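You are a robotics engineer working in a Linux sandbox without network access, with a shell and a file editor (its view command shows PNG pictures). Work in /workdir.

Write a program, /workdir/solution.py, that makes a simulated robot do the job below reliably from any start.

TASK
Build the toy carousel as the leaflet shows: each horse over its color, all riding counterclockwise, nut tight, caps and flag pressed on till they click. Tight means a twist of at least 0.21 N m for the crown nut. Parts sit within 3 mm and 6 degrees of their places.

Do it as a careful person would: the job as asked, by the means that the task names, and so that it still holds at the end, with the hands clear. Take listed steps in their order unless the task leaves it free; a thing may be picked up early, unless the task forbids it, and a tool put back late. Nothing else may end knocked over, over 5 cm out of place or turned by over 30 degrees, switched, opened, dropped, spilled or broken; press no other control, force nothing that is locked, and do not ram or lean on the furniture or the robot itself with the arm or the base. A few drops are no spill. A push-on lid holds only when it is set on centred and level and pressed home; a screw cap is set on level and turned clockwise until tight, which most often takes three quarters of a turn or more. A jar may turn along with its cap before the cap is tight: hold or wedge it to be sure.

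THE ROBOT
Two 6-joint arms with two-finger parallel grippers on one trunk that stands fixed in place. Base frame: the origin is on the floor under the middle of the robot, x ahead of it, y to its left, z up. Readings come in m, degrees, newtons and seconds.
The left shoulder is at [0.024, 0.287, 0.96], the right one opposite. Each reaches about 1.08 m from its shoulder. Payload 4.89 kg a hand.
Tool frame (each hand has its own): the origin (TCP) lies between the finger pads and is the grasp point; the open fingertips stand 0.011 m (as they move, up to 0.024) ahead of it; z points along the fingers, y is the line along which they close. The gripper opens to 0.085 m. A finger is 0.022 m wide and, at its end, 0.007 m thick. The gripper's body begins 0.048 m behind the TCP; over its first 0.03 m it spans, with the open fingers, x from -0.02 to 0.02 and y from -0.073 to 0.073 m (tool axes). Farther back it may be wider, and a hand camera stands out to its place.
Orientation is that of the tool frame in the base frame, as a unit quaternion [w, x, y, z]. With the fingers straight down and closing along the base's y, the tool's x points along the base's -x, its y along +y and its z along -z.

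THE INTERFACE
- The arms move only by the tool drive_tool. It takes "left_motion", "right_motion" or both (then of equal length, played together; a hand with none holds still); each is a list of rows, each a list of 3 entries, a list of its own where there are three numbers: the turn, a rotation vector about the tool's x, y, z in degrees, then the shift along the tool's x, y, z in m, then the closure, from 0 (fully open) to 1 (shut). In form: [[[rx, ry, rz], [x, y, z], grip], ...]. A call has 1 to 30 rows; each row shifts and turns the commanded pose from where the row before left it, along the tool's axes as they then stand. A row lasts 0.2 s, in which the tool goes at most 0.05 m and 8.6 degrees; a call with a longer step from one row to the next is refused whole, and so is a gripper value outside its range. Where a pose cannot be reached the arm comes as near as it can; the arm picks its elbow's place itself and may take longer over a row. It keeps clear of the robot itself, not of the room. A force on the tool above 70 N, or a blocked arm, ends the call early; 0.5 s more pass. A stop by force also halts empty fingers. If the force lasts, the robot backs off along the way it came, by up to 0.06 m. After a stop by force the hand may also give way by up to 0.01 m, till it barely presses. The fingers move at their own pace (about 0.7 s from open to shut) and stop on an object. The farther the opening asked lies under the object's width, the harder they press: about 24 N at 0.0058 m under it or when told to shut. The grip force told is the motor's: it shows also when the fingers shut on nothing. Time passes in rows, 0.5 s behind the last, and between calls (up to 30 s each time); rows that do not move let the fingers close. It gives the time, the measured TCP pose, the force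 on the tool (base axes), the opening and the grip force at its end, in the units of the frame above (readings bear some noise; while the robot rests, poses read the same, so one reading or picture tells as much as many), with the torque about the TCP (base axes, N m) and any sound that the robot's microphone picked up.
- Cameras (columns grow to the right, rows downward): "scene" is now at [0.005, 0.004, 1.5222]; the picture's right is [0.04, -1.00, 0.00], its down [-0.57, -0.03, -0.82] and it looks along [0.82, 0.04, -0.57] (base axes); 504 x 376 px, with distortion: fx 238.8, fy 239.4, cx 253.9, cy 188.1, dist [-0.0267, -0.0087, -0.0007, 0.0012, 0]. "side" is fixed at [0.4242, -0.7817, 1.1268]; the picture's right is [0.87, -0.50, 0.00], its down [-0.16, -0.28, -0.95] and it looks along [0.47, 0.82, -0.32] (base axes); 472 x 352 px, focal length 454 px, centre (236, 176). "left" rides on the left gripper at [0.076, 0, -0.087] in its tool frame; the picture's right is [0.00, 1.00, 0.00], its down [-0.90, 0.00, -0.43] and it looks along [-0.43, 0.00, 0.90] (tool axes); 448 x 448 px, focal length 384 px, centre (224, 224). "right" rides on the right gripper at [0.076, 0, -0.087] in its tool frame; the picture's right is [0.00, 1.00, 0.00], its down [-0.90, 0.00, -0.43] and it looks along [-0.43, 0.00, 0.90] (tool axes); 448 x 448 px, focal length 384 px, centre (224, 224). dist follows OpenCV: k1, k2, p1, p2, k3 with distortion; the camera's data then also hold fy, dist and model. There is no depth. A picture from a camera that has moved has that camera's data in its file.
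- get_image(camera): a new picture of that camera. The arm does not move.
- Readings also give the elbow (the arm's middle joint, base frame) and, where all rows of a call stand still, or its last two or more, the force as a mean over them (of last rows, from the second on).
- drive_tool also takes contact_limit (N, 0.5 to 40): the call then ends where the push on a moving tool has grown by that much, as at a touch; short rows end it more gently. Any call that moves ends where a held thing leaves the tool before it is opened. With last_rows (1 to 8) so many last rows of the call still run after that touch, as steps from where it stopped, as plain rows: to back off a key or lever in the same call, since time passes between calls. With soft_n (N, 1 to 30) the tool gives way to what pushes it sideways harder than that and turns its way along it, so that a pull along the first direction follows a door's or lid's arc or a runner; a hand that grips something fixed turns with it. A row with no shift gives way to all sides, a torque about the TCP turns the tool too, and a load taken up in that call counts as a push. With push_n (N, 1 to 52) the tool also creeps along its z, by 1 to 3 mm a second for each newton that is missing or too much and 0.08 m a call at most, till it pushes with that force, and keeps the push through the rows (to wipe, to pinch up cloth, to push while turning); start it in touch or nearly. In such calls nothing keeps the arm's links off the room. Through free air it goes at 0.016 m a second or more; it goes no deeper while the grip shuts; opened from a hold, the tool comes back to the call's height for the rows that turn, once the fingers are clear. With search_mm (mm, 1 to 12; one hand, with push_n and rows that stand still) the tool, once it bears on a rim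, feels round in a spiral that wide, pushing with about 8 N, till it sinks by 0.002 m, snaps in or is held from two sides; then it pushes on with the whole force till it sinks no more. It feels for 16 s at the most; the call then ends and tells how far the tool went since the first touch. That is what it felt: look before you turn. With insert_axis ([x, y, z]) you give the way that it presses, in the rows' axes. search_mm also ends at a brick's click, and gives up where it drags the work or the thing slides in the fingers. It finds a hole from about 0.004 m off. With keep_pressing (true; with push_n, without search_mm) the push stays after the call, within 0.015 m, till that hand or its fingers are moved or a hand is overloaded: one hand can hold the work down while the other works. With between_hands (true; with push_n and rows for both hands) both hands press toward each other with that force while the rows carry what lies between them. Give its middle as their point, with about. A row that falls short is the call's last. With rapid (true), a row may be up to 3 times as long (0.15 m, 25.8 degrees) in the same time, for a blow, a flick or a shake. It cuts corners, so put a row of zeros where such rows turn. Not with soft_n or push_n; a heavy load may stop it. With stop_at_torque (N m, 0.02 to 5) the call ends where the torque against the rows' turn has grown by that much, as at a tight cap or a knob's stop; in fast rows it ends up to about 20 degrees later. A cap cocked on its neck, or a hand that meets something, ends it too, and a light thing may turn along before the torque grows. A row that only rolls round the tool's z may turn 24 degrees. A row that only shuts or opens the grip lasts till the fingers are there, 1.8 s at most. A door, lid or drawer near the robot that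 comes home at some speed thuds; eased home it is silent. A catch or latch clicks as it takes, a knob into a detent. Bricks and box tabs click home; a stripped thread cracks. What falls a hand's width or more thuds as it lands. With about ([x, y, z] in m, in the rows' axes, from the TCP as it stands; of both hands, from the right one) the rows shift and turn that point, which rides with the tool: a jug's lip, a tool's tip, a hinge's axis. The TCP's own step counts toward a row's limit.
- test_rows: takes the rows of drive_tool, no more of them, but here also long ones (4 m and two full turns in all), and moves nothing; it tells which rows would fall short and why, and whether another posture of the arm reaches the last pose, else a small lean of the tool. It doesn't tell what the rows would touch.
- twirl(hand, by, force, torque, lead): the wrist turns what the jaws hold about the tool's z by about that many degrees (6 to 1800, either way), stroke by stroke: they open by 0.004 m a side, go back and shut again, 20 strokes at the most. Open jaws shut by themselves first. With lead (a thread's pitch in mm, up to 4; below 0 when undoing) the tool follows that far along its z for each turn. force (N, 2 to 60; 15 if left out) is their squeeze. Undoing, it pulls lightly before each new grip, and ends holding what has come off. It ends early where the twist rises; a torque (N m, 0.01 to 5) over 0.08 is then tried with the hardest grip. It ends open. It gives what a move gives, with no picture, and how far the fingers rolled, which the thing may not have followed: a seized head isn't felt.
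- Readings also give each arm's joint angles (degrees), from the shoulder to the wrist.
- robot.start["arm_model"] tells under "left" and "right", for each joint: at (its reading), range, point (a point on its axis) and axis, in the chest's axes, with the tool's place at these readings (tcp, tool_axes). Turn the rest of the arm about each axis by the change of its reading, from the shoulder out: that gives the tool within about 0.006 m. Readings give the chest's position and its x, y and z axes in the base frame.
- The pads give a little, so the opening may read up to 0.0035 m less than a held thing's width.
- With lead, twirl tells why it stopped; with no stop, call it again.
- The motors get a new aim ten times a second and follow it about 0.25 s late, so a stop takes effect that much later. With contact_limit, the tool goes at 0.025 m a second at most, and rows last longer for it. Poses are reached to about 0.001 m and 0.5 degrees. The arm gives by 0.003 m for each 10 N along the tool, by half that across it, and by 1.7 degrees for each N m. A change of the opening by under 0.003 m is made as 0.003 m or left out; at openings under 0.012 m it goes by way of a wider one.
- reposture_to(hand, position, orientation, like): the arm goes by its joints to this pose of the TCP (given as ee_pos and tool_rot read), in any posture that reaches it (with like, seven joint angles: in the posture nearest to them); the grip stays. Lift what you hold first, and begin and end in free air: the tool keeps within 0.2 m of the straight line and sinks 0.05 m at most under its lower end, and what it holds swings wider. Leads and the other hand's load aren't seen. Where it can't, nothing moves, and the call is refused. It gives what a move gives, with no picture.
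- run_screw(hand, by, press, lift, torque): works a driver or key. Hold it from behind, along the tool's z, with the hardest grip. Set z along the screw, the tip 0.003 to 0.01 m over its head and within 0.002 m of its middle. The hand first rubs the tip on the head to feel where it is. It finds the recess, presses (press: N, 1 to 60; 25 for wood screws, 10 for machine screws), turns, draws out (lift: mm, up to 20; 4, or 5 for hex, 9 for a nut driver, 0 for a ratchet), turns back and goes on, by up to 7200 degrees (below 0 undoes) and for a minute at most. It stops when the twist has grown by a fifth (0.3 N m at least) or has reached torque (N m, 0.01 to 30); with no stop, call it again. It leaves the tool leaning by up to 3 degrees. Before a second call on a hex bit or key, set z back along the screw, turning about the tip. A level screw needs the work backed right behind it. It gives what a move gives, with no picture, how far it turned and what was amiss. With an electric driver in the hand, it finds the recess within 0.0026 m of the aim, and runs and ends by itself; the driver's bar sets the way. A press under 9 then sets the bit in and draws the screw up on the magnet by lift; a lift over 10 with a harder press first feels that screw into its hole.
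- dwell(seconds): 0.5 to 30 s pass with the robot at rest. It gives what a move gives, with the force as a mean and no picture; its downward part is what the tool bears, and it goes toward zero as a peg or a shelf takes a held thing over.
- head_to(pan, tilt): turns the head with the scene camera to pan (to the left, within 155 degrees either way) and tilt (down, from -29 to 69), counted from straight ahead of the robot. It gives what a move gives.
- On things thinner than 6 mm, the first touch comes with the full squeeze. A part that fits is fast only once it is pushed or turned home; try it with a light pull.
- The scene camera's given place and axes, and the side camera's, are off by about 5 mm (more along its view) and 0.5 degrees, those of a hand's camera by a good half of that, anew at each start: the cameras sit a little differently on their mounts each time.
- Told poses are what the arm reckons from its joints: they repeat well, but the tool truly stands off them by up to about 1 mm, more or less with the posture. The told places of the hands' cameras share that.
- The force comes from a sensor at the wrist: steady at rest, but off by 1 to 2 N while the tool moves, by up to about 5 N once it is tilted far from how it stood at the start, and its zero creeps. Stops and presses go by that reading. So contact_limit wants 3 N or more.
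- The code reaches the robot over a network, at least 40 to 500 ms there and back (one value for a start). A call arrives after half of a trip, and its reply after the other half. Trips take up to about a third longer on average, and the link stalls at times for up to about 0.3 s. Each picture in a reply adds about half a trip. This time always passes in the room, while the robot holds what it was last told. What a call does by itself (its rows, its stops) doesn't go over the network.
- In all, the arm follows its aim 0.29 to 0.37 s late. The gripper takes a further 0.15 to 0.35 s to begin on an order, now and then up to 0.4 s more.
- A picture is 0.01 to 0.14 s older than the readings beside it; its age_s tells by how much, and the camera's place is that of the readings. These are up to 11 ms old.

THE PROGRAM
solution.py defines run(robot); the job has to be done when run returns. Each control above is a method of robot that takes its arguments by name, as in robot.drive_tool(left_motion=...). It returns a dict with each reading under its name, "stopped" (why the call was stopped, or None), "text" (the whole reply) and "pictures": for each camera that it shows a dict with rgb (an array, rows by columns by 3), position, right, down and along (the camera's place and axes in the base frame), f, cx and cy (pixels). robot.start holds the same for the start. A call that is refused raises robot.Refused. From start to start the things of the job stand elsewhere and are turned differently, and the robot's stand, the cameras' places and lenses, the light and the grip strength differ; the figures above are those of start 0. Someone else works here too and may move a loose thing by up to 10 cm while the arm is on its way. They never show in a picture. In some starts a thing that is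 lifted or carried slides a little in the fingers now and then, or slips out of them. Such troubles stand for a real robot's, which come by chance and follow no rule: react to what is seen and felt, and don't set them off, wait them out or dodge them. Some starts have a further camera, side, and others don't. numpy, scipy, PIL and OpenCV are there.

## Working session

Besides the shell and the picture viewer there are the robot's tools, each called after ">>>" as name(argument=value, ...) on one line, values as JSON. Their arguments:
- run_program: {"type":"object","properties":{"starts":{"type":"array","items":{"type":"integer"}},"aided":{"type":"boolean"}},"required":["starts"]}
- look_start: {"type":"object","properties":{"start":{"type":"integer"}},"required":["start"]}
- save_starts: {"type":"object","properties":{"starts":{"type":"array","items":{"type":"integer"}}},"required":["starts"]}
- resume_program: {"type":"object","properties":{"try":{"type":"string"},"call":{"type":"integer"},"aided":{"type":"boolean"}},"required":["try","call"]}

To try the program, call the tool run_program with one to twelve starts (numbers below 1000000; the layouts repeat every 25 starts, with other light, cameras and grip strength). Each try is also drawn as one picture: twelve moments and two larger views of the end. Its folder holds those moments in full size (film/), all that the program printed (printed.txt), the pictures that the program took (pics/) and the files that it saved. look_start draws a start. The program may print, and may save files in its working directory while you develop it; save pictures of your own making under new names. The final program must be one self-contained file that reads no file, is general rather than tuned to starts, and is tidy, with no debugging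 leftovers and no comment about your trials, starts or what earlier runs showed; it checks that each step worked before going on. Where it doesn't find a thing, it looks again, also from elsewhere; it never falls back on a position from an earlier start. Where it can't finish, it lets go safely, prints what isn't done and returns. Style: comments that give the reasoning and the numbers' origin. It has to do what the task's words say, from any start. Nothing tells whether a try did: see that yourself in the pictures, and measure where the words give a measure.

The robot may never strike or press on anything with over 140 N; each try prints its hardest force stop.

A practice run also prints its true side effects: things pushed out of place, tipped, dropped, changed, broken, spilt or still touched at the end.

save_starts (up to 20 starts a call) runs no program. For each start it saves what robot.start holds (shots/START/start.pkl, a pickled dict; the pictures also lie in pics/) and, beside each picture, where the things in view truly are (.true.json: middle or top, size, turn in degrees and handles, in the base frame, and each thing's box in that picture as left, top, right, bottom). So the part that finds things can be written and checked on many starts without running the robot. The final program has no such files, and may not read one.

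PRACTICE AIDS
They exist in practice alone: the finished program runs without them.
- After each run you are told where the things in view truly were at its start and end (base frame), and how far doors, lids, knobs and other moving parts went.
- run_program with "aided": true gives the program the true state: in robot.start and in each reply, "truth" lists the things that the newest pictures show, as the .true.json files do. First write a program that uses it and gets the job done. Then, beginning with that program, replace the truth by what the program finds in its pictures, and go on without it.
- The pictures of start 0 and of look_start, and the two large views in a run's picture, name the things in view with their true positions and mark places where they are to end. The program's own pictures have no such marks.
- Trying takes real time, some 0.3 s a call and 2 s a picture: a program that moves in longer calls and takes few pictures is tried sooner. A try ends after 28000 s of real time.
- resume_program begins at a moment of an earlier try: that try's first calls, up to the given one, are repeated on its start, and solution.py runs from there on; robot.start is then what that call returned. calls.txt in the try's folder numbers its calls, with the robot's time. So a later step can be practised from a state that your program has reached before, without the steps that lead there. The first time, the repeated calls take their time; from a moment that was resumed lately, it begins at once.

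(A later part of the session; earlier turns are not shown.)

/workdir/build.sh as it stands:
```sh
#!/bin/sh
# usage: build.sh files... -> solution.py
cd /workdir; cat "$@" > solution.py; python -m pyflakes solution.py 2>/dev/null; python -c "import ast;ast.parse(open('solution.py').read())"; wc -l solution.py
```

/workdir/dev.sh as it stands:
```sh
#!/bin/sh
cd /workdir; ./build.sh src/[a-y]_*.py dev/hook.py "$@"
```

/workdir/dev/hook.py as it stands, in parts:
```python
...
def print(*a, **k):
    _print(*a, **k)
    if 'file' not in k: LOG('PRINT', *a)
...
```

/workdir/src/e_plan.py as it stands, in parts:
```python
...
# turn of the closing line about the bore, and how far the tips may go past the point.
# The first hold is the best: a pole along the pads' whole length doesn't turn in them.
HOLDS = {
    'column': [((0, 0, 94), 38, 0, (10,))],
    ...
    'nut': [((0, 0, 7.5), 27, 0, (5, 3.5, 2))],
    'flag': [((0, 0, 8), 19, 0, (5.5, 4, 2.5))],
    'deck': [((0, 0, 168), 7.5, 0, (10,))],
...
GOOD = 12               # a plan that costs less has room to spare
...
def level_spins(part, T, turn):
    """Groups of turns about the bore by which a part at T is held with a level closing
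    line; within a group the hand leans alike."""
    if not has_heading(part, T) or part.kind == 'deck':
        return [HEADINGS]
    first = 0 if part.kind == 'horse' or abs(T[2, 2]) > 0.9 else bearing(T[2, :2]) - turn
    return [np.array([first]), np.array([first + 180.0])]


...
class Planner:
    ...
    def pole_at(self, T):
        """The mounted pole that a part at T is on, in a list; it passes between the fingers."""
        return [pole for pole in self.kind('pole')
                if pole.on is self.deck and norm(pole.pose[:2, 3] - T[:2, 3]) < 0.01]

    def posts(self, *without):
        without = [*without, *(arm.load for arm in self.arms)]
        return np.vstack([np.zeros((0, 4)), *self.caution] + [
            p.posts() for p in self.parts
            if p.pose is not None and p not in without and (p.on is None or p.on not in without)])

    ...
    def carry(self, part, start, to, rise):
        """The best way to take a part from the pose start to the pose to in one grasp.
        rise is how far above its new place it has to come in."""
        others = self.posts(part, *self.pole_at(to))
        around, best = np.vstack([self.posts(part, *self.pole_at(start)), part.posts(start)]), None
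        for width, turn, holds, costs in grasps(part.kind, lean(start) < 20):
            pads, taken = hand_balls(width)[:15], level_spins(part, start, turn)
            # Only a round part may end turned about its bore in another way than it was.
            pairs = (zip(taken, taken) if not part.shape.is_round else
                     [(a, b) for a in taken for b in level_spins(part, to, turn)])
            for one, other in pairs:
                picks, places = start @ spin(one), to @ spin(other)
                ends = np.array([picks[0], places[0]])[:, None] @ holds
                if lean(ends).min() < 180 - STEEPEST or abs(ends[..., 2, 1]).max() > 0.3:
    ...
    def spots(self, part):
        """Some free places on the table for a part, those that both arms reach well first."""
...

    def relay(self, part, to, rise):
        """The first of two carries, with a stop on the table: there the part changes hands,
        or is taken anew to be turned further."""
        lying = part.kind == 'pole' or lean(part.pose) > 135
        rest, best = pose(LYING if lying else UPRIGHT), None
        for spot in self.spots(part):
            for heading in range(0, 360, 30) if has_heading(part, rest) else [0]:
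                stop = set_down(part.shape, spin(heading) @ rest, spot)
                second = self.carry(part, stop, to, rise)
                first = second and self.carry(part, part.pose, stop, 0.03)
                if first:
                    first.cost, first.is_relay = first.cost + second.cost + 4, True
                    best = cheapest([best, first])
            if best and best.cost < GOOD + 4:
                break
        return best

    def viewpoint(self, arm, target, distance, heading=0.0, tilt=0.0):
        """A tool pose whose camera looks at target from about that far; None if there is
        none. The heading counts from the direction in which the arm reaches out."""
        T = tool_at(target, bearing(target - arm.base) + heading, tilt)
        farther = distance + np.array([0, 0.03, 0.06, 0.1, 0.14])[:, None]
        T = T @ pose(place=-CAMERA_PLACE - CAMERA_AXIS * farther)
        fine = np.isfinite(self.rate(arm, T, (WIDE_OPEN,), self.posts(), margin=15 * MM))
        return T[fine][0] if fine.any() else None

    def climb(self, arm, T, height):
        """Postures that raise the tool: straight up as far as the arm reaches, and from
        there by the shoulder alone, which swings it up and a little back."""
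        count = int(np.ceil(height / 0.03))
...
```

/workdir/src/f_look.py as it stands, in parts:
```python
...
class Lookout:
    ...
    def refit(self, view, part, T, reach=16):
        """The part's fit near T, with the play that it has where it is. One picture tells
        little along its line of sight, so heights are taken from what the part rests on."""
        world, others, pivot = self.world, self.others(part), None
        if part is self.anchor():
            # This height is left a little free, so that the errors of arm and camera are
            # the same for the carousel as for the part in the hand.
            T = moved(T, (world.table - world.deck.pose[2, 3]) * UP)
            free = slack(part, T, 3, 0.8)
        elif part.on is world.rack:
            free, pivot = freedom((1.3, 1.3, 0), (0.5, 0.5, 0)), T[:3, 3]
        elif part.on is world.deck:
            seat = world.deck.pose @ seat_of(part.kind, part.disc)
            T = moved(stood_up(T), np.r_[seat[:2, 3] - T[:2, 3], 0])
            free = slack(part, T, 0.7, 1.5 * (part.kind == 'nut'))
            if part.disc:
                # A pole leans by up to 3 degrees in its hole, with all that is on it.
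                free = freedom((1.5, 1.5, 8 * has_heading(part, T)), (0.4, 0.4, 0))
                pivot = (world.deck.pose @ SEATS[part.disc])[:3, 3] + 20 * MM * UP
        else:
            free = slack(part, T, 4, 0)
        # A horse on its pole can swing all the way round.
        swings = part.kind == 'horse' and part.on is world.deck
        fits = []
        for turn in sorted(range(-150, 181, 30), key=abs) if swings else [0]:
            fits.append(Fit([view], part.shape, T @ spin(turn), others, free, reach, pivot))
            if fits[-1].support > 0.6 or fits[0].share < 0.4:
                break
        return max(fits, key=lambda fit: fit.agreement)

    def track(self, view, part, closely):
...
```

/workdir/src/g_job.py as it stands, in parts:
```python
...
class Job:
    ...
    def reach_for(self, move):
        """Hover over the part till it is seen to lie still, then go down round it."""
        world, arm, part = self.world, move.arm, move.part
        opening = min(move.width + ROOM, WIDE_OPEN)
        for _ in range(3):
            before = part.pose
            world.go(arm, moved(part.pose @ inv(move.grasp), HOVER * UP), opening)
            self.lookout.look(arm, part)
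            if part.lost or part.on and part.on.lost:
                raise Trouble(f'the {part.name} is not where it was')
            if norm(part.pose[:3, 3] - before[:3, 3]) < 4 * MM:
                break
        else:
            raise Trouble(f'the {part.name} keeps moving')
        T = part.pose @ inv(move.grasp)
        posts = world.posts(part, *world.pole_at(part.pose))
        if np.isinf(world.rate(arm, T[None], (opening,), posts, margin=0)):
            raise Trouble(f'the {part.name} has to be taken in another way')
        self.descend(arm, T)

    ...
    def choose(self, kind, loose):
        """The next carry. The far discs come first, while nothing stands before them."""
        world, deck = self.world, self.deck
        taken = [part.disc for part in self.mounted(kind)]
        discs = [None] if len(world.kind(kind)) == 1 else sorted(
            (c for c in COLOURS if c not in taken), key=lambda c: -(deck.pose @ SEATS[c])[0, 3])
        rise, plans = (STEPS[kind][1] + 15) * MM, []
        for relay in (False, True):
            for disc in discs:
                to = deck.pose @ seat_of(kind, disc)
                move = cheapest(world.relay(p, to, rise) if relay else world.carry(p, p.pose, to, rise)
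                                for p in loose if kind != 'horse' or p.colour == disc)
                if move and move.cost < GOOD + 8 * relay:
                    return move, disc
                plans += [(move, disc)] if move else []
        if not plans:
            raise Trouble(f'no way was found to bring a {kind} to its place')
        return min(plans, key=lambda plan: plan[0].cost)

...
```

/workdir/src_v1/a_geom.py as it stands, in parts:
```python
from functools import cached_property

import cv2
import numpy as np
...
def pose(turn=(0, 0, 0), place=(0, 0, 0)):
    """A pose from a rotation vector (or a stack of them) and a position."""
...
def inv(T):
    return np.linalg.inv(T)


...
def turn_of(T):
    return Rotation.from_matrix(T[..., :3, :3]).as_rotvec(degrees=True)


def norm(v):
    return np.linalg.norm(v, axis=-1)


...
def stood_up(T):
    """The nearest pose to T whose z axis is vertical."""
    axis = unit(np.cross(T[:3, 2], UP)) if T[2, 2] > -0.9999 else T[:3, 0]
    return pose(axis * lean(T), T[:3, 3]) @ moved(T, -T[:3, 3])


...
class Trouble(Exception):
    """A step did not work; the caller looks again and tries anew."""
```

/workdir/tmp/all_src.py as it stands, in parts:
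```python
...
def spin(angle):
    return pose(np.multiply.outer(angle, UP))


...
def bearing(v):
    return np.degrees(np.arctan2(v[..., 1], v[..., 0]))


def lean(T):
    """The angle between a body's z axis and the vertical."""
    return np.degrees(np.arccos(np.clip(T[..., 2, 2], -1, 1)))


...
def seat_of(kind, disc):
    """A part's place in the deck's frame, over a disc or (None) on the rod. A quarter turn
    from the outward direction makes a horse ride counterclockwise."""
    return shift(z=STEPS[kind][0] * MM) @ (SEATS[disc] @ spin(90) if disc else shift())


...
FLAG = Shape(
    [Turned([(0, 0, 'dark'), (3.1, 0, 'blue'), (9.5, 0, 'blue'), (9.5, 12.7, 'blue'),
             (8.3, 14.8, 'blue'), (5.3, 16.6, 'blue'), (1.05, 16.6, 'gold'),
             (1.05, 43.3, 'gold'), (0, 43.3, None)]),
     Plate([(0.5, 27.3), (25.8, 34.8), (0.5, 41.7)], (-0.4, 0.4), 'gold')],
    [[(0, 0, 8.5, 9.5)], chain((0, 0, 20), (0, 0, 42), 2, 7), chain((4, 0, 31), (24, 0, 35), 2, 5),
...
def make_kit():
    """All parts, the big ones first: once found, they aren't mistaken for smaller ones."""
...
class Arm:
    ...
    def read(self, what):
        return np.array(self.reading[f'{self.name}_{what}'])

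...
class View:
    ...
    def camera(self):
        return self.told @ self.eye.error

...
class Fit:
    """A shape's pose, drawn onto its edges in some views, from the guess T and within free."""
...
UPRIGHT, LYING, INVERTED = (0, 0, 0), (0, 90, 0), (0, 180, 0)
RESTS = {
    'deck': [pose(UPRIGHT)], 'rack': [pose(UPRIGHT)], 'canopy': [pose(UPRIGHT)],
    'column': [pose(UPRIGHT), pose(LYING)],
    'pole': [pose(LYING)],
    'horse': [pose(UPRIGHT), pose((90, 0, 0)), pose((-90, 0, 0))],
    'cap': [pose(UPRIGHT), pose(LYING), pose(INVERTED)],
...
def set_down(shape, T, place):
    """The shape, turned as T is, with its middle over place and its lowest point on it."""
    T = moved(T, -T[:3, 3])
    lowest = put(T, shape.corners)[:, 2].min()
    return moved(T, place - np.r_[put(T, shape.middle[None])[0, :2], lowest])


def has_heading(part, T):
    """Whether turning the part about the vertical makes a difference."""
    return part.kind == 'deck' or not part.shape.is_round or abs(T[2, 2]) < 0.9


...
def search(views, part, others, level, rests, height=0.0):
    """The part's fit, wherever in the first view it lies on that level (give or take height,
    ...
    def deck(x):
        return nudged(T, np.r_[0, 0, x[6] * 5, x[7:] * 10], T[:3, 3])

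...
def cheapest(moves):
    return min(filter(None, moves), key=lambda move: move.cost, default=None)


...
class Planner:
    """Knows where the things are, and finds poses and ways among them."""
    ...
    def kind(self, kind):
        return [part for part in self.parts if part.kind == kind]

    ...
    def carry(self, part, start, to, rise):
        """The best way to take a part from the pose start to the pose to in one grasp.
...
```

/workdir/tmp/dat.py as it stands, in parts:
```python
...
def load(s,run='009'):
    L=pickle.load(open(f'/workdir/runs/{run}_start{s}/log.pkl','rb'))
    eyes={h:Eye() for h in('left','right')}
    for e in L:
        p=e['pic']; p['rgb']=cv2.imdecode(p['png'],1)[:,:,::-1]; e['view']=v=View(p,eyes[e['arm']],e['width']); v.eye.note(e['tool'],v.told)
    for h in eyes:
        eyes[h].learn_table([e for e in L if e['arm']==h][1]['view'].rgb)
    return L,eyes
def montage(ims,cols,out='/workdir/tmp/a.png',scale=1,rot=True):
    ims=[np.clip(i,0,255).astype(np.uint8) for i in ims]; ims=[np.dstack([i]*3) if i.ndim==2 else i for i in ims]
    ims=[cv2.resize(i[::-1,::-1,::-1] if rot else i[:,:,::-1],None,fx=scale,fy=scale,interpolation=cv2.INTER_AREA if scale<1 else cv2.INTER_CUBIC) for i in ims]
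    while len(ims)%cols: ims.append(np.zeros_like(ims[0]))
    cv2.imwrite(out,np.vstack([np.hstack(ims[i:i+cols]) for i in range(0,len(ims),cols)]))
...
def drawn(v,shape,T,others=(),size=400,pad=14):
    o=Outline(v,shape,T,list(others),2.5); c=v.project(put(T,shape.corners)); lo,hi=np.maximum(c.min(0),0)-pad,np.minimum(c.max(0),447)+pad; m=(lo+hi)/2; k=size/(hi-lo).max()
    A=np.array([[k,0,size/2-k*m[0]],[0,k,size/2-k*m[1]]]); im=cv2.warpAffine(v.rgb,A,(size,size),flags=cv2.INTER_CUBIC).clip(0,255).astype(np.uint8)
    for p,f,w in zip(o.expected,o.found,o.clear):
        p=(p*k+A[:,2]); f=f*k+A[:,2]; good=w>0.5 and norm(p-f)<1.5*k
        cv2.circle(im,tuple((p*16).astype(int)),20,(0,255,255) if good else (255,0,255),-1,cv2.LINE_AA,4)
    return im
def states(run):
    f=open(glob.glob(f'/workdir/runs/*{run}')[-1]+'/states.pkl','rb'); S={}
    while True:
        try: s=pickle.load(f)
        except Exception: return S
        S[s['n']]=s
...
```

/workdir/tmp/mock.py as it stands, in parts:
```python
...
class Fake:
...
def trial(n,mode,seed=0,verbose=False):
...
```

```bash
cd /workdir; cat tmp/lay.py tmp/dat.py; ls shots | head -40 | tr '\n' ' '; ls shots/0 shots/0/pics; ls runs; python - <<'E'
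import json,glob
for n in range(0,25):
    for f in sorted(glob.glob(f'/workdir/shots/{n}/pics/*.true.json')):
        d=json.load(open(f))
        d=d if isinstance(d,list) else d.get('things',d)
        for a in d:
            if 'flag' in a['name']: print(n,f[-18:],{k:a[k] for k in a if k not in('box',)}); break
        else: continue
        break
E
```

```text
import pickle,json,types,numpy as np
def truth_of(s):
    seen={}
    for c in('scene','side','left','right'):
        try: t=json.load(open(f'/workdir/shots/{s}/pics/000_{c}.true.json'))
        except FileNotFoundError: continue
        if isinstance(t,dict): t=t.get('things',t)
        for a in t: seen.setdefault((a['name'],tuple(a['centre'])),a)
    return list(seen.values())
def layout(G,s,T=None):
    T=T or truth_of(s); Part,spin,moved=G['Part'],G['spin'],G['moved']; parts=[]; hc=iter(G['COLOURS'])
    for a in T:
        n=a['name']; P=moved(spin(a['yaw']),np.r_[a['centre'][:2],a['foot_top_z'][0]])
        if 'deck' in n: p=Part('deck',G['DECK'],'wood')
        elif 'column' in n: p=Part('column',G['COLUMN'],'cream')
        elif 'canopy' in n: p=Part('canopy',G['CANOPY'],'stripes')
        elif 'cap' in n: p=Part('cap',G['CAP'],'red')
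        elif 'pole' in n: p=Part('pole',G['POLE'],'gold')
        elif 'horse' in n: c=next(hc); p=Part('horse',G['horse_shape'](c),c,c+' horse'); P=P@G['shift'](-0.001)
        else: print('?',n); continue
        p.pose=P; parts.append(p)
    po=np.array([p.pose[:3,3] for p in parts if p.kind=='pole']); r=Part('rack',G['RACK'],'wood'); d=po[np.argmax(po[:,1])]-po[np.argmin(po[:,1])]
    r.pose=moved(spin(G['bearing'](d)),np.r_[po.mean(0)[:2],0.74]); parts.append(r)
    return parts
def robot(s): return types.SimpleNamespace(start=pickle.load(open(f'/workdir/shots/{s}/start.pkl','rb')))
import pickle,sys,types,glob,time
sys.path.insert(0,'/workdir/tmp'); import lay
import numpy as np,cv2
SRC=sorted(glob.glob('/workdir/src/[a-y]_*.py'))
open('/workdir/tmp/all_src.py','w').write(''.join(open(f).read() for f in SRC))
exec(compile(open('/workdir/tmp/all_src.py').read(),'/workdir/tmp/all_src.py','exec'))
np.set_printoptions(precision=2,suppress=True,linewidth=170)
def load(s,run='009'):
    L=pickle.load(open(f'/workdir/runs/{run}_start{s}/log.pkl','rb'))
    eyes={h:Eye() for h in('left','right')}
    for e in L:
        p=e['pic']; p['rgb']=cv2.imdecode(p['png'],1)[:,:,::-1]; e['view']=v=View(p,eyes[e['arm']],e['width']); v.eye.note(e['tool'],v.told)
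    for h in eyes:
        eyes[h].learn_table([e for e in L if e['arm']==h][1]['view'].rgb)
    return L,eyes
def montage(ims,cols,out='/workdir/tmp/a.png',scale=1,rot=True):
    ims=[np.clip(i,0,255).astype(np.uint8) for i in ims]; ims=[np.dstack([i]*3) if i.ndim==2 else i for i in ims]
    ims=[cv2.resize(i[::-1,::-1,::-1] if rot else i[:,:,::-1],None,fx=scale,fy=scale,interpolation=cv2.INTER_AREA if scale<1 else cv2.INTER_CUBIC) for i in ims]
    while len(ims)%cols: ims.append(np.zeros_like(ims[0]))
    cv2.imwrite(out,np.vstack([np.hstack(ims[i:i+cols]) for i in range(0,len(ims),cols)]))
RGB=dict(table=(150,190,150),white=(255,255,255),wood=(190,140,80),yellow=(255,230,0),red=(220,0,0),pink=(255,120,200),blue=(0,60,255),green=(0,130,0),dark=(40,40,40))
def labelled(v):
    return v.odds@np.array([RGB[c] for c in PALETTE],float)+(1-v.odds.sum(-1))[...,None]*(0,255,255)
def drawn(v,shape,T,others=(),size=400,pad=14):
    o=Outline(v,shape,T,list(others),2.5); c=v.project(put(T,shape.corners)); lo,hi=np.maximum(c.min(0),0)-pad,np.minimum(c.max(0),447)+pad; m=(lo+hi)/2; k=size/(hi-lo).max()
    A=np.array([[k,0,size/2-k*m[0]],[0,k,size/2-k*m[1]]]); im=cv2.warpAffine(v.rgb,A,(size,size),flags=cv2.INTER_CUBIC).clip(0,255).astype(np.uint8)
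    for p,f,w in zip(o.expected,o.found,o.clear):
        p=(p*k+A[:,2]); f=f*k+A[:,2]; good=w>0.5 and norm(p-f)<1.5*k
        cv2.circle(im,tuple((p*16).astype(int)),20,(0,255,255) if good else (255,0,255),-1,cv2.LINE_AA,4)
    return im
def states(run):
    f=open(glob.glob(f'/workdir/runs/*{run}')[-1]+'/states.pkl','rb'); S={}
    while True:
        try: s=pickle.load(f)
        except Exception: return S
        S[s['n']]=s
def restore(s):
    """-> world, lookout, arm, view as they were before that look"""
    r=lay.robot(0); w=Planner(r); lo=Lookout(r,w); arm=w.arms[s['arm']=='right']; arm.eye.__dict__.update(s['eye']); w.table=s['table']
    for p,d in zip(w.parts,s['parts']):
        p.__dict__.update(d); p.on=None if d['on'] is None else w.parts[d['on']]
    if s['load'] is not None: arm.load=w.parts[s['load']]; arm.grasp=s['grasp']
    p=dict(s['pic']); p['rgb']=cv2.imdecode(p['png'],1)[:,:,::-1]; v=View(p,arm.eye,s['width']); arm.aim=v.tool; lo.snap=lambda arm:v
    return w,lo,arm,v
0 1 10 11 12 13 14 15 16 17 18 19 2 20 21 22 23 24 3 4 5 6 7 8 9 shots/0:
pics
start.pkl

shots/0/pics:
000_left.json
000_left.png
000_left.true.json
000_right.json
000_right.png
000_right.true.json
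000_scene.json
000_scene.png
000_scene.true.json
000_side.json
000_side.png
000_side.true.json
004_start0
005_start20
006_start20
007_start20
008_start20
009_start25
009_start26
009_start27
009_start28
009_start29
009_start30
009_start31
009_start32
009_start33
009_start34
009_start35
009_start36
010_start0
011_start25
012_start27
012_start28
013_start27
013_start28
```

View /workdir/start0/pics/000_scene.png

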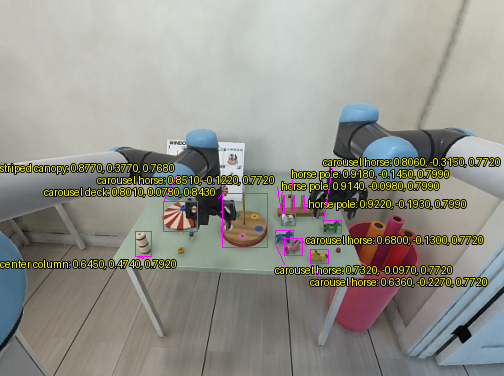

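```bash
cd /workdir; ls pics tmp | tr '\n' ' '; echo; grep -h "found.*flag" runs/*/dev.txt | head -20; grep -l -i flag runs/*/printed.txt runs/*/*.txt runs/*/*.json 2>/dev/null | head; ls runs/013_start28; ls runs/005_start20/pics | head -30
```

```text
pics:  tmp: S.pkl a.png all_src.py b.png ba.py cal.pkl col.py dat.py feas.py feas2.py geo.py lay.py log.py m m0.png m1.png m1.py m1.txt m2.py m2.txt m20.pkl m3.py m4.py m5.py m6.py m7.py m8.py m9.py mk.py mock.py mock0.py mont.py near.py o1.txt opt.py opt2.py q1.py rect.py s0_left.png s0_right.png s0_scene.png s0_side.png scenes.pkl t.py t1.py t2.py t3.py tab.py tr.py v.py v1.py 
 106.2   found#24 flag [757.5 310.8 748.4] lean 90 
  79.6   found#20 flag [598.7 216.4 748.2] lean 90 
  93.8   found#20 flag [654.4 363.8 749.9] lean 90 
  82.7   found#20 flag [598.3 216.5 748.3] lean 90 
  95.0   found#20 flag [654.3 363.9 749.9] lean 90 
 488.2   found#63 flag [655.9 363.3 749.7] lean 89 
runs/011_start25/printed.txt
runs/012_start27/printed.txt
runs/012_start28/printed.txt
runs/013_start27/printed.txt
runs/013_start28/printed.txt
runs/011_start25/dev.txt
runs/011_start25/printed.txt
runs/012_start27/dev.txt
runs/012_start27/printed.txt
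runs/012_start28/dev.txt
calls.txt
dev.txt
end_scene.pkl
end_side.pkl
film
film.png
pics
printed.txt
solution.py
states.pkl
000_left.json
000_left.png
000_right.json
000_right.png
000_scene.json
000_scene.png
000_side.json
000_side.png
006_left.json
006_left.png
011_left.json
011_left.png
016_left.json
016_left.png
021_left.json
021_left.png
026_left.json
026_left.png
031_left.json
031_left.png
036_left.json
036_left.png
041_left.json
041_left.png
046_left.json
046_left.png
050_left.json
050_left.png
055_left.json
055_left.png
```

```bash
cd /workdir/tmp; grep -n "leaflet\|rect" rect.py | head; cat rect.py | head -30; ls ../runs/00[4-8]*/ | head -60; python - <<'E'
import cv2,glob,numpy as np
fs=sorted(glob.glob('/workdir/runs/005_start20/pics/*_left.png')+glob.glob('/workdir/runs/005_start20/pics/*_right.png')+glob.glob('/workdir/runs/004_start0/pics/*_[lr]*.png'))
print(len(fs))
ims=[cv2.putText(cv2.resize(cv2.imread(f),(150,150))[::-1,::-1].copy(),f.split('/')[3][:3]+'/'+f.split('/')[-1][:5],(2,12),0,0.4,(0,0,255),1) for f in fs][:80]
while len(ims)%10: ims.append(ims[0]*0)
cv2.imwrite('a.png',np.vstack([np.hstack(ims[i:i+10]) for i in range(0,len(ims),10)]))
E
```

```text
7:def rect(n,O,U,W,ur,wr,S=10,step=5,gam=0.75):
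28:    a=rect('horse1',[0.624-0.008,-0.081,0.74],[0,-1,0],Z,(-45,45),(-4,70),S=12)
29:    b=rect('horse0',[0.624,-0.081,0.779],[0,-1,0],[1,0,0],(-45,45),(-15,15),S=12)
30:    c=rect('rack1',[0.904,-0.137,0.74],None,Z,(-16,16),(15,120),S=12)
31:    d=rect('rodL0',[0.849,0.0653,0.74],None,Z,(-16,16),(110,215),S=12)
import sys; sys.path.insert(0,'tmp')
from ba import *
M=pickle.load(open('tmp/m20.pkl','rb')); DZ={'left':-0.0012,'right':0.0008}
def view(n,run='005_start20'):
    d=pickle.load(open(f'runs/{run}/{n}.pkl','rb')); im,R,C=cam(d); h=list(d['pictures'])[0]
    R2,C2=corr(R,C,M[h]); return im,R2,C2-q2R(d[h+'_tool_rot'])[:,2]*DZ[h]
def rect(n,O,U,W,ur,wr,S=10,step=5,gam=0.75):
    im,R,C=view(n); O=np.array(O,float)
    if U is None: d=O-C; U=np.array([d[1],-d[0],0]); U/=np.linalg.norm(U)
    u=np.arange(ur[0],ur[1],1/S); w=np.arange(wr[1],wr[0],-1/S)
    P=O+u[None,:,None]*np.array(U)/1000+w[:,None,None]*np.array(W)/1000
    uv=proj(R,C,P).astype(np.float32)
    o=cv2.remap((255*(im[:,:,::-1]/255.)**gam).astype(np.uint8),uv[...,0],uv[...,1],cv2.INTER_CUBIC); g=o.copy()
    for a in range(-300,300,step):
        x=int(round((a-ur[0])*S)); y=int(round((wr[1]-a)*S))
        cv2.line(g,(x,0),(x,9999),(0,0,0),1); cv2.line(g,(0,y),(9999,y),(0,0,0),1)
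    o=cv2.addWeighted(o,.75,g,.25,0)
    for a in range(-300,300,step*2):
        x=int(round((a-ur[0])*S)); y=int(round((wr[1]-a)*S))
        cv2.putText(o,str(a),(x-8,o.shape[0]-4),0,0.45,(255,0,0),1); cv2.putText(o,str(a),(0,y+4),0,0.45,(255,0,0),1)
    return o
def hs(ims):
    H=max(i.shape[0] for i in ims); return np.hstack([cv2.copyMakeBorder(i,0,H-i.shape[0],0,4,0) for i in ims])
def vs(ims):
    W=max(i.shape[1] for i in ims); return np.vstack([cv2.copyMakeBorder(i,0,4,0,W-i.shape[1],0) for i in ims])
Z=[0,0,1]
if __name__=='__main__':
    a=rect('horse1',[0.624-0.008,-0.081,0.74],[0,-1,0],Z,(-45,45),(-4,70),S=12)
    b=rect('horse0',[0.624,-0.081,0.779],[0,-1,0],[1,0,0],(-45,45),(-15,15),S=12)
    c=rect('rack1',[0.904,-0.137,0.74],None,Z,(-16,16),(15,120),S=12)
../runs/004_start0/:
calls.txt
can0.pkl
cap0.pkl
col0.pkl
deck0.pkl
film
film.png
flag0.pkl
flag1.pkl
flag2.pkl
horse0.pkl
horse1.pkl
leaf0.pkl
leaf1.pkl
leaf2.pkl
leaf3.pkl
leaf4.pkl
leaf5.pkl
leaf6.pkl
nut0.pkl
pics
printed.txt
rack0.pkl
rod0.pkl
solution.py

../runs/005_start20/:
calls.txt
can0.pkl
can1.pkl
can2.pkl
cap0.pkl
cap1.pkl
col0.pkl
col1.pkl
deckL0.pkl
deckL1.pkl
deckL2.pkl
deckL3.pkl
deckL4.pkl
deckL5.pkl
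deckL6.pkl
deckL7.pkl
deckLow.pkl
deckR0.pkl
deckR1.pkl
deckR4.pkl
deckR5.pkl
deckR6.pkl
deckR7.pkl
film
film.png
fingL0.pkl
fingL10.pkl
fingL3.pkl
fingL6.pkl
fingL8.pkl
flag0.pkl
flag1.pkl
76
```

View /workdir/tmp/a.png

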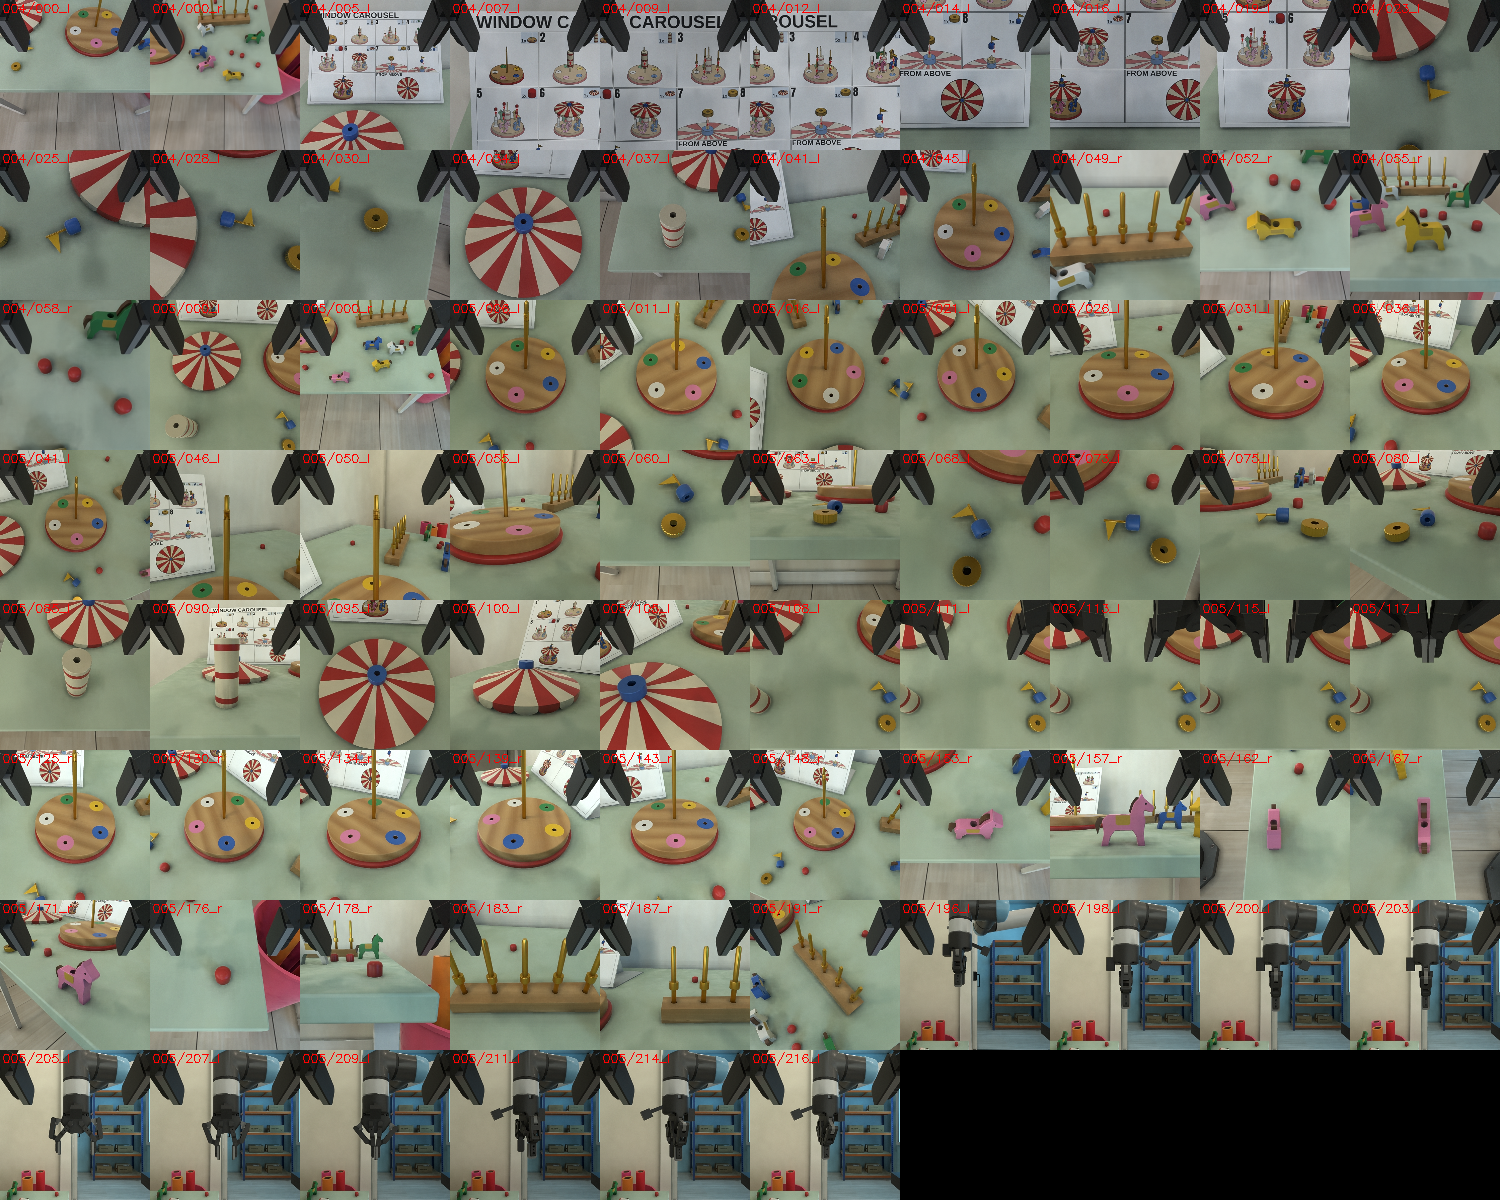

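```bash
cd /workdir/tmp; cat > fl.py <<'E'
from mock import *
r=Fake(0); w=Planner(r); w.bare[(w.cells[...,0]>0.56)&(w.cells[...,0]<1.05)&(abs(w.cells[...,1])<0.55)]=True
f=w.kind('flag')[0]; f.lost=False
t=time.process_time()
for xy in ((0.6,0.22),(0.66,0.36),(0.76,0.31),(0.85,0.0),(0.95,0.3)):
  for k in (0,2):
    row=[]
    for h in range(0,360,30):
        f.pose=set_down(FLAG,spin(h)@RESTS['flag'][k],np.r_[xy,0.74])
        m=cheapest(w.carry(f,f.pose,set_down(FLAG,spin(g),np.r_[0.64,0.0,0.74]),0.03) for g in range(0,360,60))
        row.append('%4.1f'%m.cost if m else '  - ')
    print(xy,k,' '.join(row),flush=True)
print(time.process_time()-t, np.array([lean(R) for R in RESTS['flag']]), [set_down(FLAG,R,np.zeros(3))[2,3] for R in RESTS['flag']])
E
OMP_NUM_THREADS=1 python fl.py
```

```text
(0.6, 0.22) 0  6.8  6.8  6.8  6.9  7.1  7.4  8.0  7.3  7.0  6.9  6.8  6.8
(0.6, 0.22) 2   -    -    -    -    -    -    -    -    -    -    -    - 
(0.66, 0.36) 0  6.8  6.8  6.8  6.9  7.0  7.3  8.0  7.4  7.2  6.9  6.8  6.8
(0.66, 0.36) 2   -    -    -    -    -    -    -    -    -    -    -    - 
(0.76, 0.31) 0   -   7.1  6.8  6.9  7.1  7.4  7.9  7.4  7.2  6.9  6.8  8.6
(0.76, 0.31) 2   -    -    -    -    -    -    -    -    -    -    -    - 
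(0.85, 0.0) 0   -    -    -   7.1  7.3  7.6  7.5  7.5  7.3  7.1  8.5   - 
(0.85, 0.0) 2   -    -    -    -    -    -    -    -    -    -    -    - 
(0.95, 0.3) 0   -    -    -   7.1  7.1  7.4  7.9  7.4  7.2 10.2   -    - 
(0.95, 0.3) 2   -    -    -    -    -    -    -    -    -    -    -    - 
20.738122848 [90. 90. 90. 90. 90.  0.] [np.float64(0.009355673653615974), np.float64(0.009355673653615976), np.float64(0.009463849631871583), np.float64(0.009463849631871583), np.float64(0.0095), np.float64(0.0)]
```

```bash
cd /workdir/tmp; cat > fl2.py <<'E'
from dat import *
ims=[]
for run in ('011_start25','012_start27','012_start28'):
    S=states(run); s=S[min(n for n in S if S[n]['parts'][14]['pose'] is not None)]; T=s['parts'][14]['pose']; print(run,T[:3,3],'roll',bearing(T[2,:2]*-1),'head',bearing(T[:2,2]))
for s in range(25,37):
    L,eyes=load(s); f=make_kit()[14]
    for e in L:
        v=e['view']
        if v.camera[2,3]<1.05 or abs(v.camera[2,2])<0.7: continue
        fit=search([v],f,[],0.74,RESTS['flag'][:5])
        if fit:
            T=fit.pose; print(s,T[:3,3],'roll %.0f head %.0f sup %.2f'%(bearing(T[2,:2]*-1),bearing(T[:2,2]),fit.support)); ims.append(drawn(v,FLAG,T,size=200)); break
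montage(ims,6)
E
OMP_NUM_THREADS=1 timeout 500 python fl2.py
```

```text
011_start25 [0.76 0.31 0.75] roll -88.66905398753205 head -174.5050663565199
012_start27 [0.6  0.22 0.75] roll -87.71632824248965 head -40.95772856331935
012_start28 [0.65 0.36 0.75] roll -172.44078682373265 head 104.23473766781535
25 [0.76 0.31 0.75] roll -88 head -174 sup 1.00
26 [0.66 0.34 0.75] roll -95 head 10 sup 1.00
27 [0.6  0.22 0.75] roll -118 head -41 sup 1.00
28 [0.65 0.36 0.75] roll -173 head 106 sup 1.00
29 [ 0.65 -0.01  0.75] roll -99 head 53 sup 1.00
30 [0.78 0.13 0.75] roll -98 head 95 sup 1.00
31 [0.67 0.09 0.75] roll -105 head 113 sup 1.00
32 [0.65 0.05 0.75] roll -101 head 80 sup 1.00
33 [0.7  0.34 0.75] roll -96 head 109 sup 1.00
34 [0.6  0.27 0.75] roll -85 head -13 sup 1.00
35 [0.62 0.11 0.75] roll -84 head 57 sup 1.00
36 [0.65 0.37 0.75] roll -117 head -170 sup 1.00
```

View /workdir/tmp/a.png

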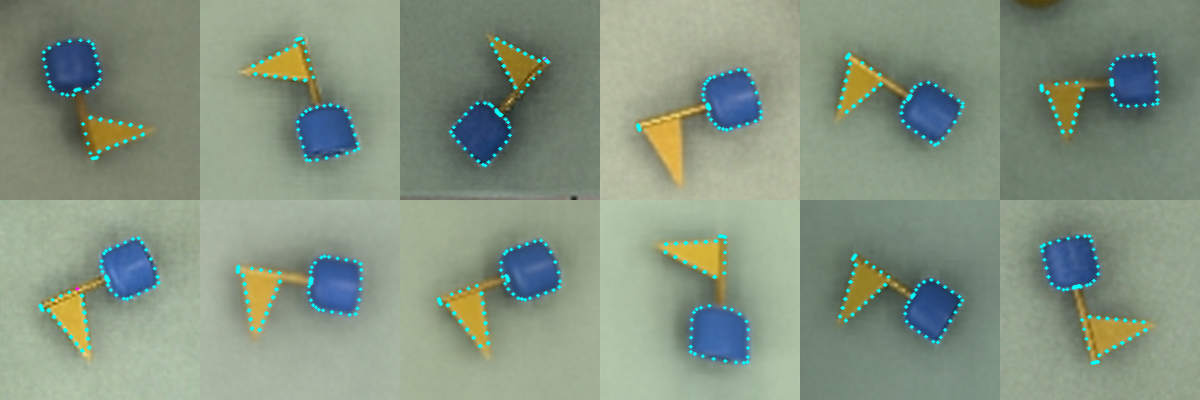

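```bash
cd /workdir; cp -r src src_v2; python - <<'E'
import re
def sub(f,a,b):
    s=open(f).read(); assert s.count(a)==1,(f,a,s.count(a)); open(f,'w').write(s.replace(a,b))
f='src/e_plan.py'
sub(f,"""# The first hold is the best: a pole along the pads' whole length doesn't turn in them.
""","""# The first hold is the best: a pole along the pads' whole length doesn't turn in them. The
# pennant stands aslant between them, so that the camera doesn't see it edge on.
""")
sub(f,"'flag': [((0, 0, 8), 19, 0, (5.5, 4, 2.5))]","'flag': [((0, 0, 8), 19, 25, (5.5, 4, 2.5))]")
sub(f,"""    first = 0 if part.kind == 'horse' or abs(T[2, 2]) > 0.9""","""    first = 0 if part.kind == 'horse' or abs(T[2, 2]) > 0.9""")
sub(f,"""        others = self.posts(part, *self.pole_at(to))
        around, best = np.vstack([self.posts(part, *self.pole_at(start)), part.posts(start)]), None
""","""        around, others = (self.posts(part, *self.pole_at(T)) for T in (start, to))
        if part.kind != 'flag':     # a finger that meets its pennant only rolls it over
            around = np.vstack([around, part.posts(start)])
        best = None
""")
s=open(f).read()
a=s.index("    def relay(self"); b=s.index("    def viewpoint")
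s=s[:a]+'''    def relay(self, part, to, rise):
        """A carry to a stop on the table, from which the part gets on: there it changes hands,
        or is taken anew. A part that lies is stood up, and turned first if need be."""
        rests = [pose(UPRIGHT), part.pose][:1 + (lean(part.pose) > 20)]
        if part.kind == 'pole' or lean(part.pose) > 135:
            rests = [pose(LYING)]
        best = None
        for rest, spot in product(rests, self.spots(part)):
            for heading in range(0, 360, 30) if has_heading(part, rest) else [0]:
                stop, onward = set_down(part.shape, spin(heading) @ rest, spot), (to, rise)
                if lean(stop) > 20 and part.kind != 'pole':
                    onward = set_down(part.shape, stood_up(stop), spot), 0.03
                first = self.carry(part, part.pose, stop, 0.03)
                second = first and self.carry(part, stop, *onward)
                if second:
                    first.cost += second.cost + (4 if onward[0] is to else 8)
                    first.is_relay, best = True, cheapest([best, first])
            if best and best.cost < GOOD + 8:
                break
        return best

    def direct(self, part, to, rise):
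        """A carry straight to the carousel. A hold that turns a part over is shallow, so it
        is used there only for a pole, which can't be stood up elsewhere."""
        if lean(part.pose) < 20 or part.kind == 'pole':
            return self.carry(part, part.pose, to, rise)
        return None

'''+s[b:]
open(f,'w').write(s)
sub('src/a_geom.py',"from functools import cached_property\n","from functools import cached_property\nfrom itertools import product\n")
f='src/g_job.py'
sub(f,"""        for relay in (False, True):
            for disc in discs:
                to = deck.pose @ seat_of(kind, disc)
                move = cheapest(world.relay(p, to, rise) if relay else world.carry(p, p.pose, to, rise)
                                for p in loose if kind != 'horse' or p.colour == disc)
                if move and move.cost < GOOD + 8 * relay:
                    return move, disc
                plans += [(move, disc)] if move else []
""","""        for way, disc in product((world.direct, world.relay), discs):
            move = cheapest(way(part, deck.pose @ seat_of(kind, disc), rise)
                            for part in loose if kind != 'horse' or part.colour == disc)
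            if move and move.cost < GOOD + 8 * move.is_relay:
                return move, disc
            plans += [(move, disc)] if move else []
""")
sub(f,"""                raise Trouble(f'the {part.name} is not where it was')
            if norm(part.pose""","""                raise Trouble(f'the {part.name} is not where it was')
            if lean(before) > 20:
                # However far it is seen to be rolled, the closing line stays level.
                roll = spin(turn_of(inv(before) @ part.pose)[2])
                move.grasp, move.to = move.grasp @ roll, move.to @ roll
            if norm(part.pose""")
f='src/f_look.py'
sub(f,"""        # A horse on its pole can swing all the way round.
        swings = part.kind == 'horse' and part.on is world.deck
        fits = []
        for turn in sorted(range(-150, 181, 30), key=abs) if swings else [0]:
            fits.append(Fit([view], part.shape, T @ spin(turn), others, free, reach, pivot))
            if fits[-1].support > 0.6 or fits[0].share < 0.4:
                break
        return max(fits, key=lambda fit: fit.agreement)
""","""        # A horse on its pole can swing all the way round, and a flag roll as it is taken.
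        swings = part.kind == 'flag' or part.kind == 'horse' and part.on is world.deck
        fits = []
        for turn in sorted(range(-150, 181, 30), key=abs) if swings else [0]:
            fits.append(Fit([view], part.shape, T @ spin(turn), others, free, reach, pivot))
            if fits[-1].support > (0.9 if part.kind == 'flag' else 0.6) or fits[0].share < 0.4:
                break
        # A pennant seen edge on has no outline to be wrong with, so more edges count for more.
        return max(fits, key=lambda fit: fit.agreement * fit.count ** 0.3)
""")
E
cd tmp; export OMP_NUM_THREADS=1; (timeout 560 python mock.py plain 0 13 v > m0.txt 2>&1 &); timeout 560 python mock.py plain 13 25 v > m1.txt 2>&1; sleep 15; cat m0.txt m1.txt
```

```text
0 0 OK  deck [0.8  0.08] -> [0. 0.] t681 cpu28 fla~:r16 fla~:r16 []
1 0 OK  deck [0.79 0.06] -> [0. 0.] t680 cpu28 hor~:r9 fla~:r15 []
2 0 OK  deck [0.85 0.04] -> [0. 0.] t689 cpu33 hor~:r6 fla~:r16 []
3 0 OK  deck [0.81 0.09] -> [0. 0.] t659 cpu34 hor~:r6 fla~:r15 []
4 0 OK  deck [ 0.84 -0.03] -> [0. 0.] t658 cpu36 hor~:r6 fla~:r16 []
5 0 FAIL deck [ 0.82 -0.01] -> [0. 0.] t578 cpu117  ['Trouble: no way was found to bring a flag to its place']
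6 0 OK  deck [ 0.83 -0.02] -> [0. 0.] t671 cpu30 fla~:l16 []
7 0 OK  deck [0.85 0.01] -> [-0.01  0.01] t699 cpu43 dec:l0 hor~:r6 fla~:r18 fla~:r16 []
13 0 OK  deck [ 0.87 -0.04] -> [-0.02 -0.  ] t669 cpu25 dec:r0 hor:l11 fla~:r18 []
14 0 OK  deck [0.84 0.1 ] -> [0. 0.] t682 cpu28 nut~:r18 fla~:l15 []
15 0 OK  deck [ 0.86 -0.06] -> [0. 0.] t613 cpu25 fla~:l17 []
16 0 OK  deck [0.79 0.06] -> [0. 0.] t648 cpu27 fla~:r15 []
17 0 OK  deck [ 0.78 -0.07] -> [0. 0.] t641 cpu22 fla~:l16 []
18 0 OK  deck [0.82 0.08] -> [0. 0.] t659 cpu29 fla~:r15 []
19 0 OK  deck [0.82 0.05] -> [0. 0.] t648 cpu34 hor~:r6 fla~:l16 []
20 0 OK  deck [0.85 0.07] -> [0. 0.] t680 cpu27 fla~:l16 []
21 0 OK  deck [0.82 0.06] -> [0. 0.] t667 cpu29 fla~:r15 []
22 0 OK  deck [0.84 0.08] -> [0. 0.] t695 cpu34 hor~:r6 fla~:l16 []
23 0 OK  deck [ 0.86 -0.12] -> [0. 0.] t594 cpu28 fla~:l15 []
24 0 OK  deck [0.81 0.1 ] -> [0. 0.] t695 cpu43 hor~:r6 fla~:r16 fla~:r15 []
plain 12 of 12
```

```bash
cd /workdir; cat tmp/m0.txt | tail -5; ./dev.sh; cd tmp; cat > fl3.py <<'E'
from mock import *
ok,j=trial(5,'plain',0,True); w=j.world; f=w.kind('flag')[0]
print(f.pose[:3,3],bearing(f.pose[:2,2]),bearing(-f.pose[2,:2]),[ (p.name,p.pose[:2,3]) for p in w.parts if p.on is None],w.spots(f))
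E
OMP_NUM_THREADS=1 timeout 300 python fl3.py
```

```text
4 0 OK  deck [ 0.84 -0.03] -> [0. 0.] t658 cpu36 hor~:r6 fla~:r16 []
5 0 FAIL deck [ 0.82 -0.01] -> [0. 0.] t578 cpu117  ['Trouble: no way was found to bring a flag to its place']
6 0 OK  deck [ 0.83 -0.02] -> [0. 0.] t671 cpu30 fla~:l16 []
7 0 OK  deck [0.85 0.01] -> [-0.01  0.01] t699 cpu43 dec:l0 hor~:r6 fla~:r18 fla~:r16 []
8 0 OK  deck [0.81 0.08] -> [0. 0.] t646 cpu28 fla~:l17 []
2107 solution.py
5 0 FAIL deck [ 0.82 -0.01] -> [0. 0.] t578 cpu112  ['Trouble: no way was found to bring a flag to its place']
[0.94 0.12 0.75] -139.75195248909404 -180.0 [('deck', array([ 0.82, -0.01])), ('rack', array([ 0.96, -0.31])), ('flag', array([0.94, 0.12]))] [array([0.66, 0.01, 0.74]), array([ 0.66, -0.06,  0.74]), array([0.66, 0.08, 0.74]), array([ 0.66, -0.13,  0.74]), array([0.6 , 0.12, 0.74])]
```

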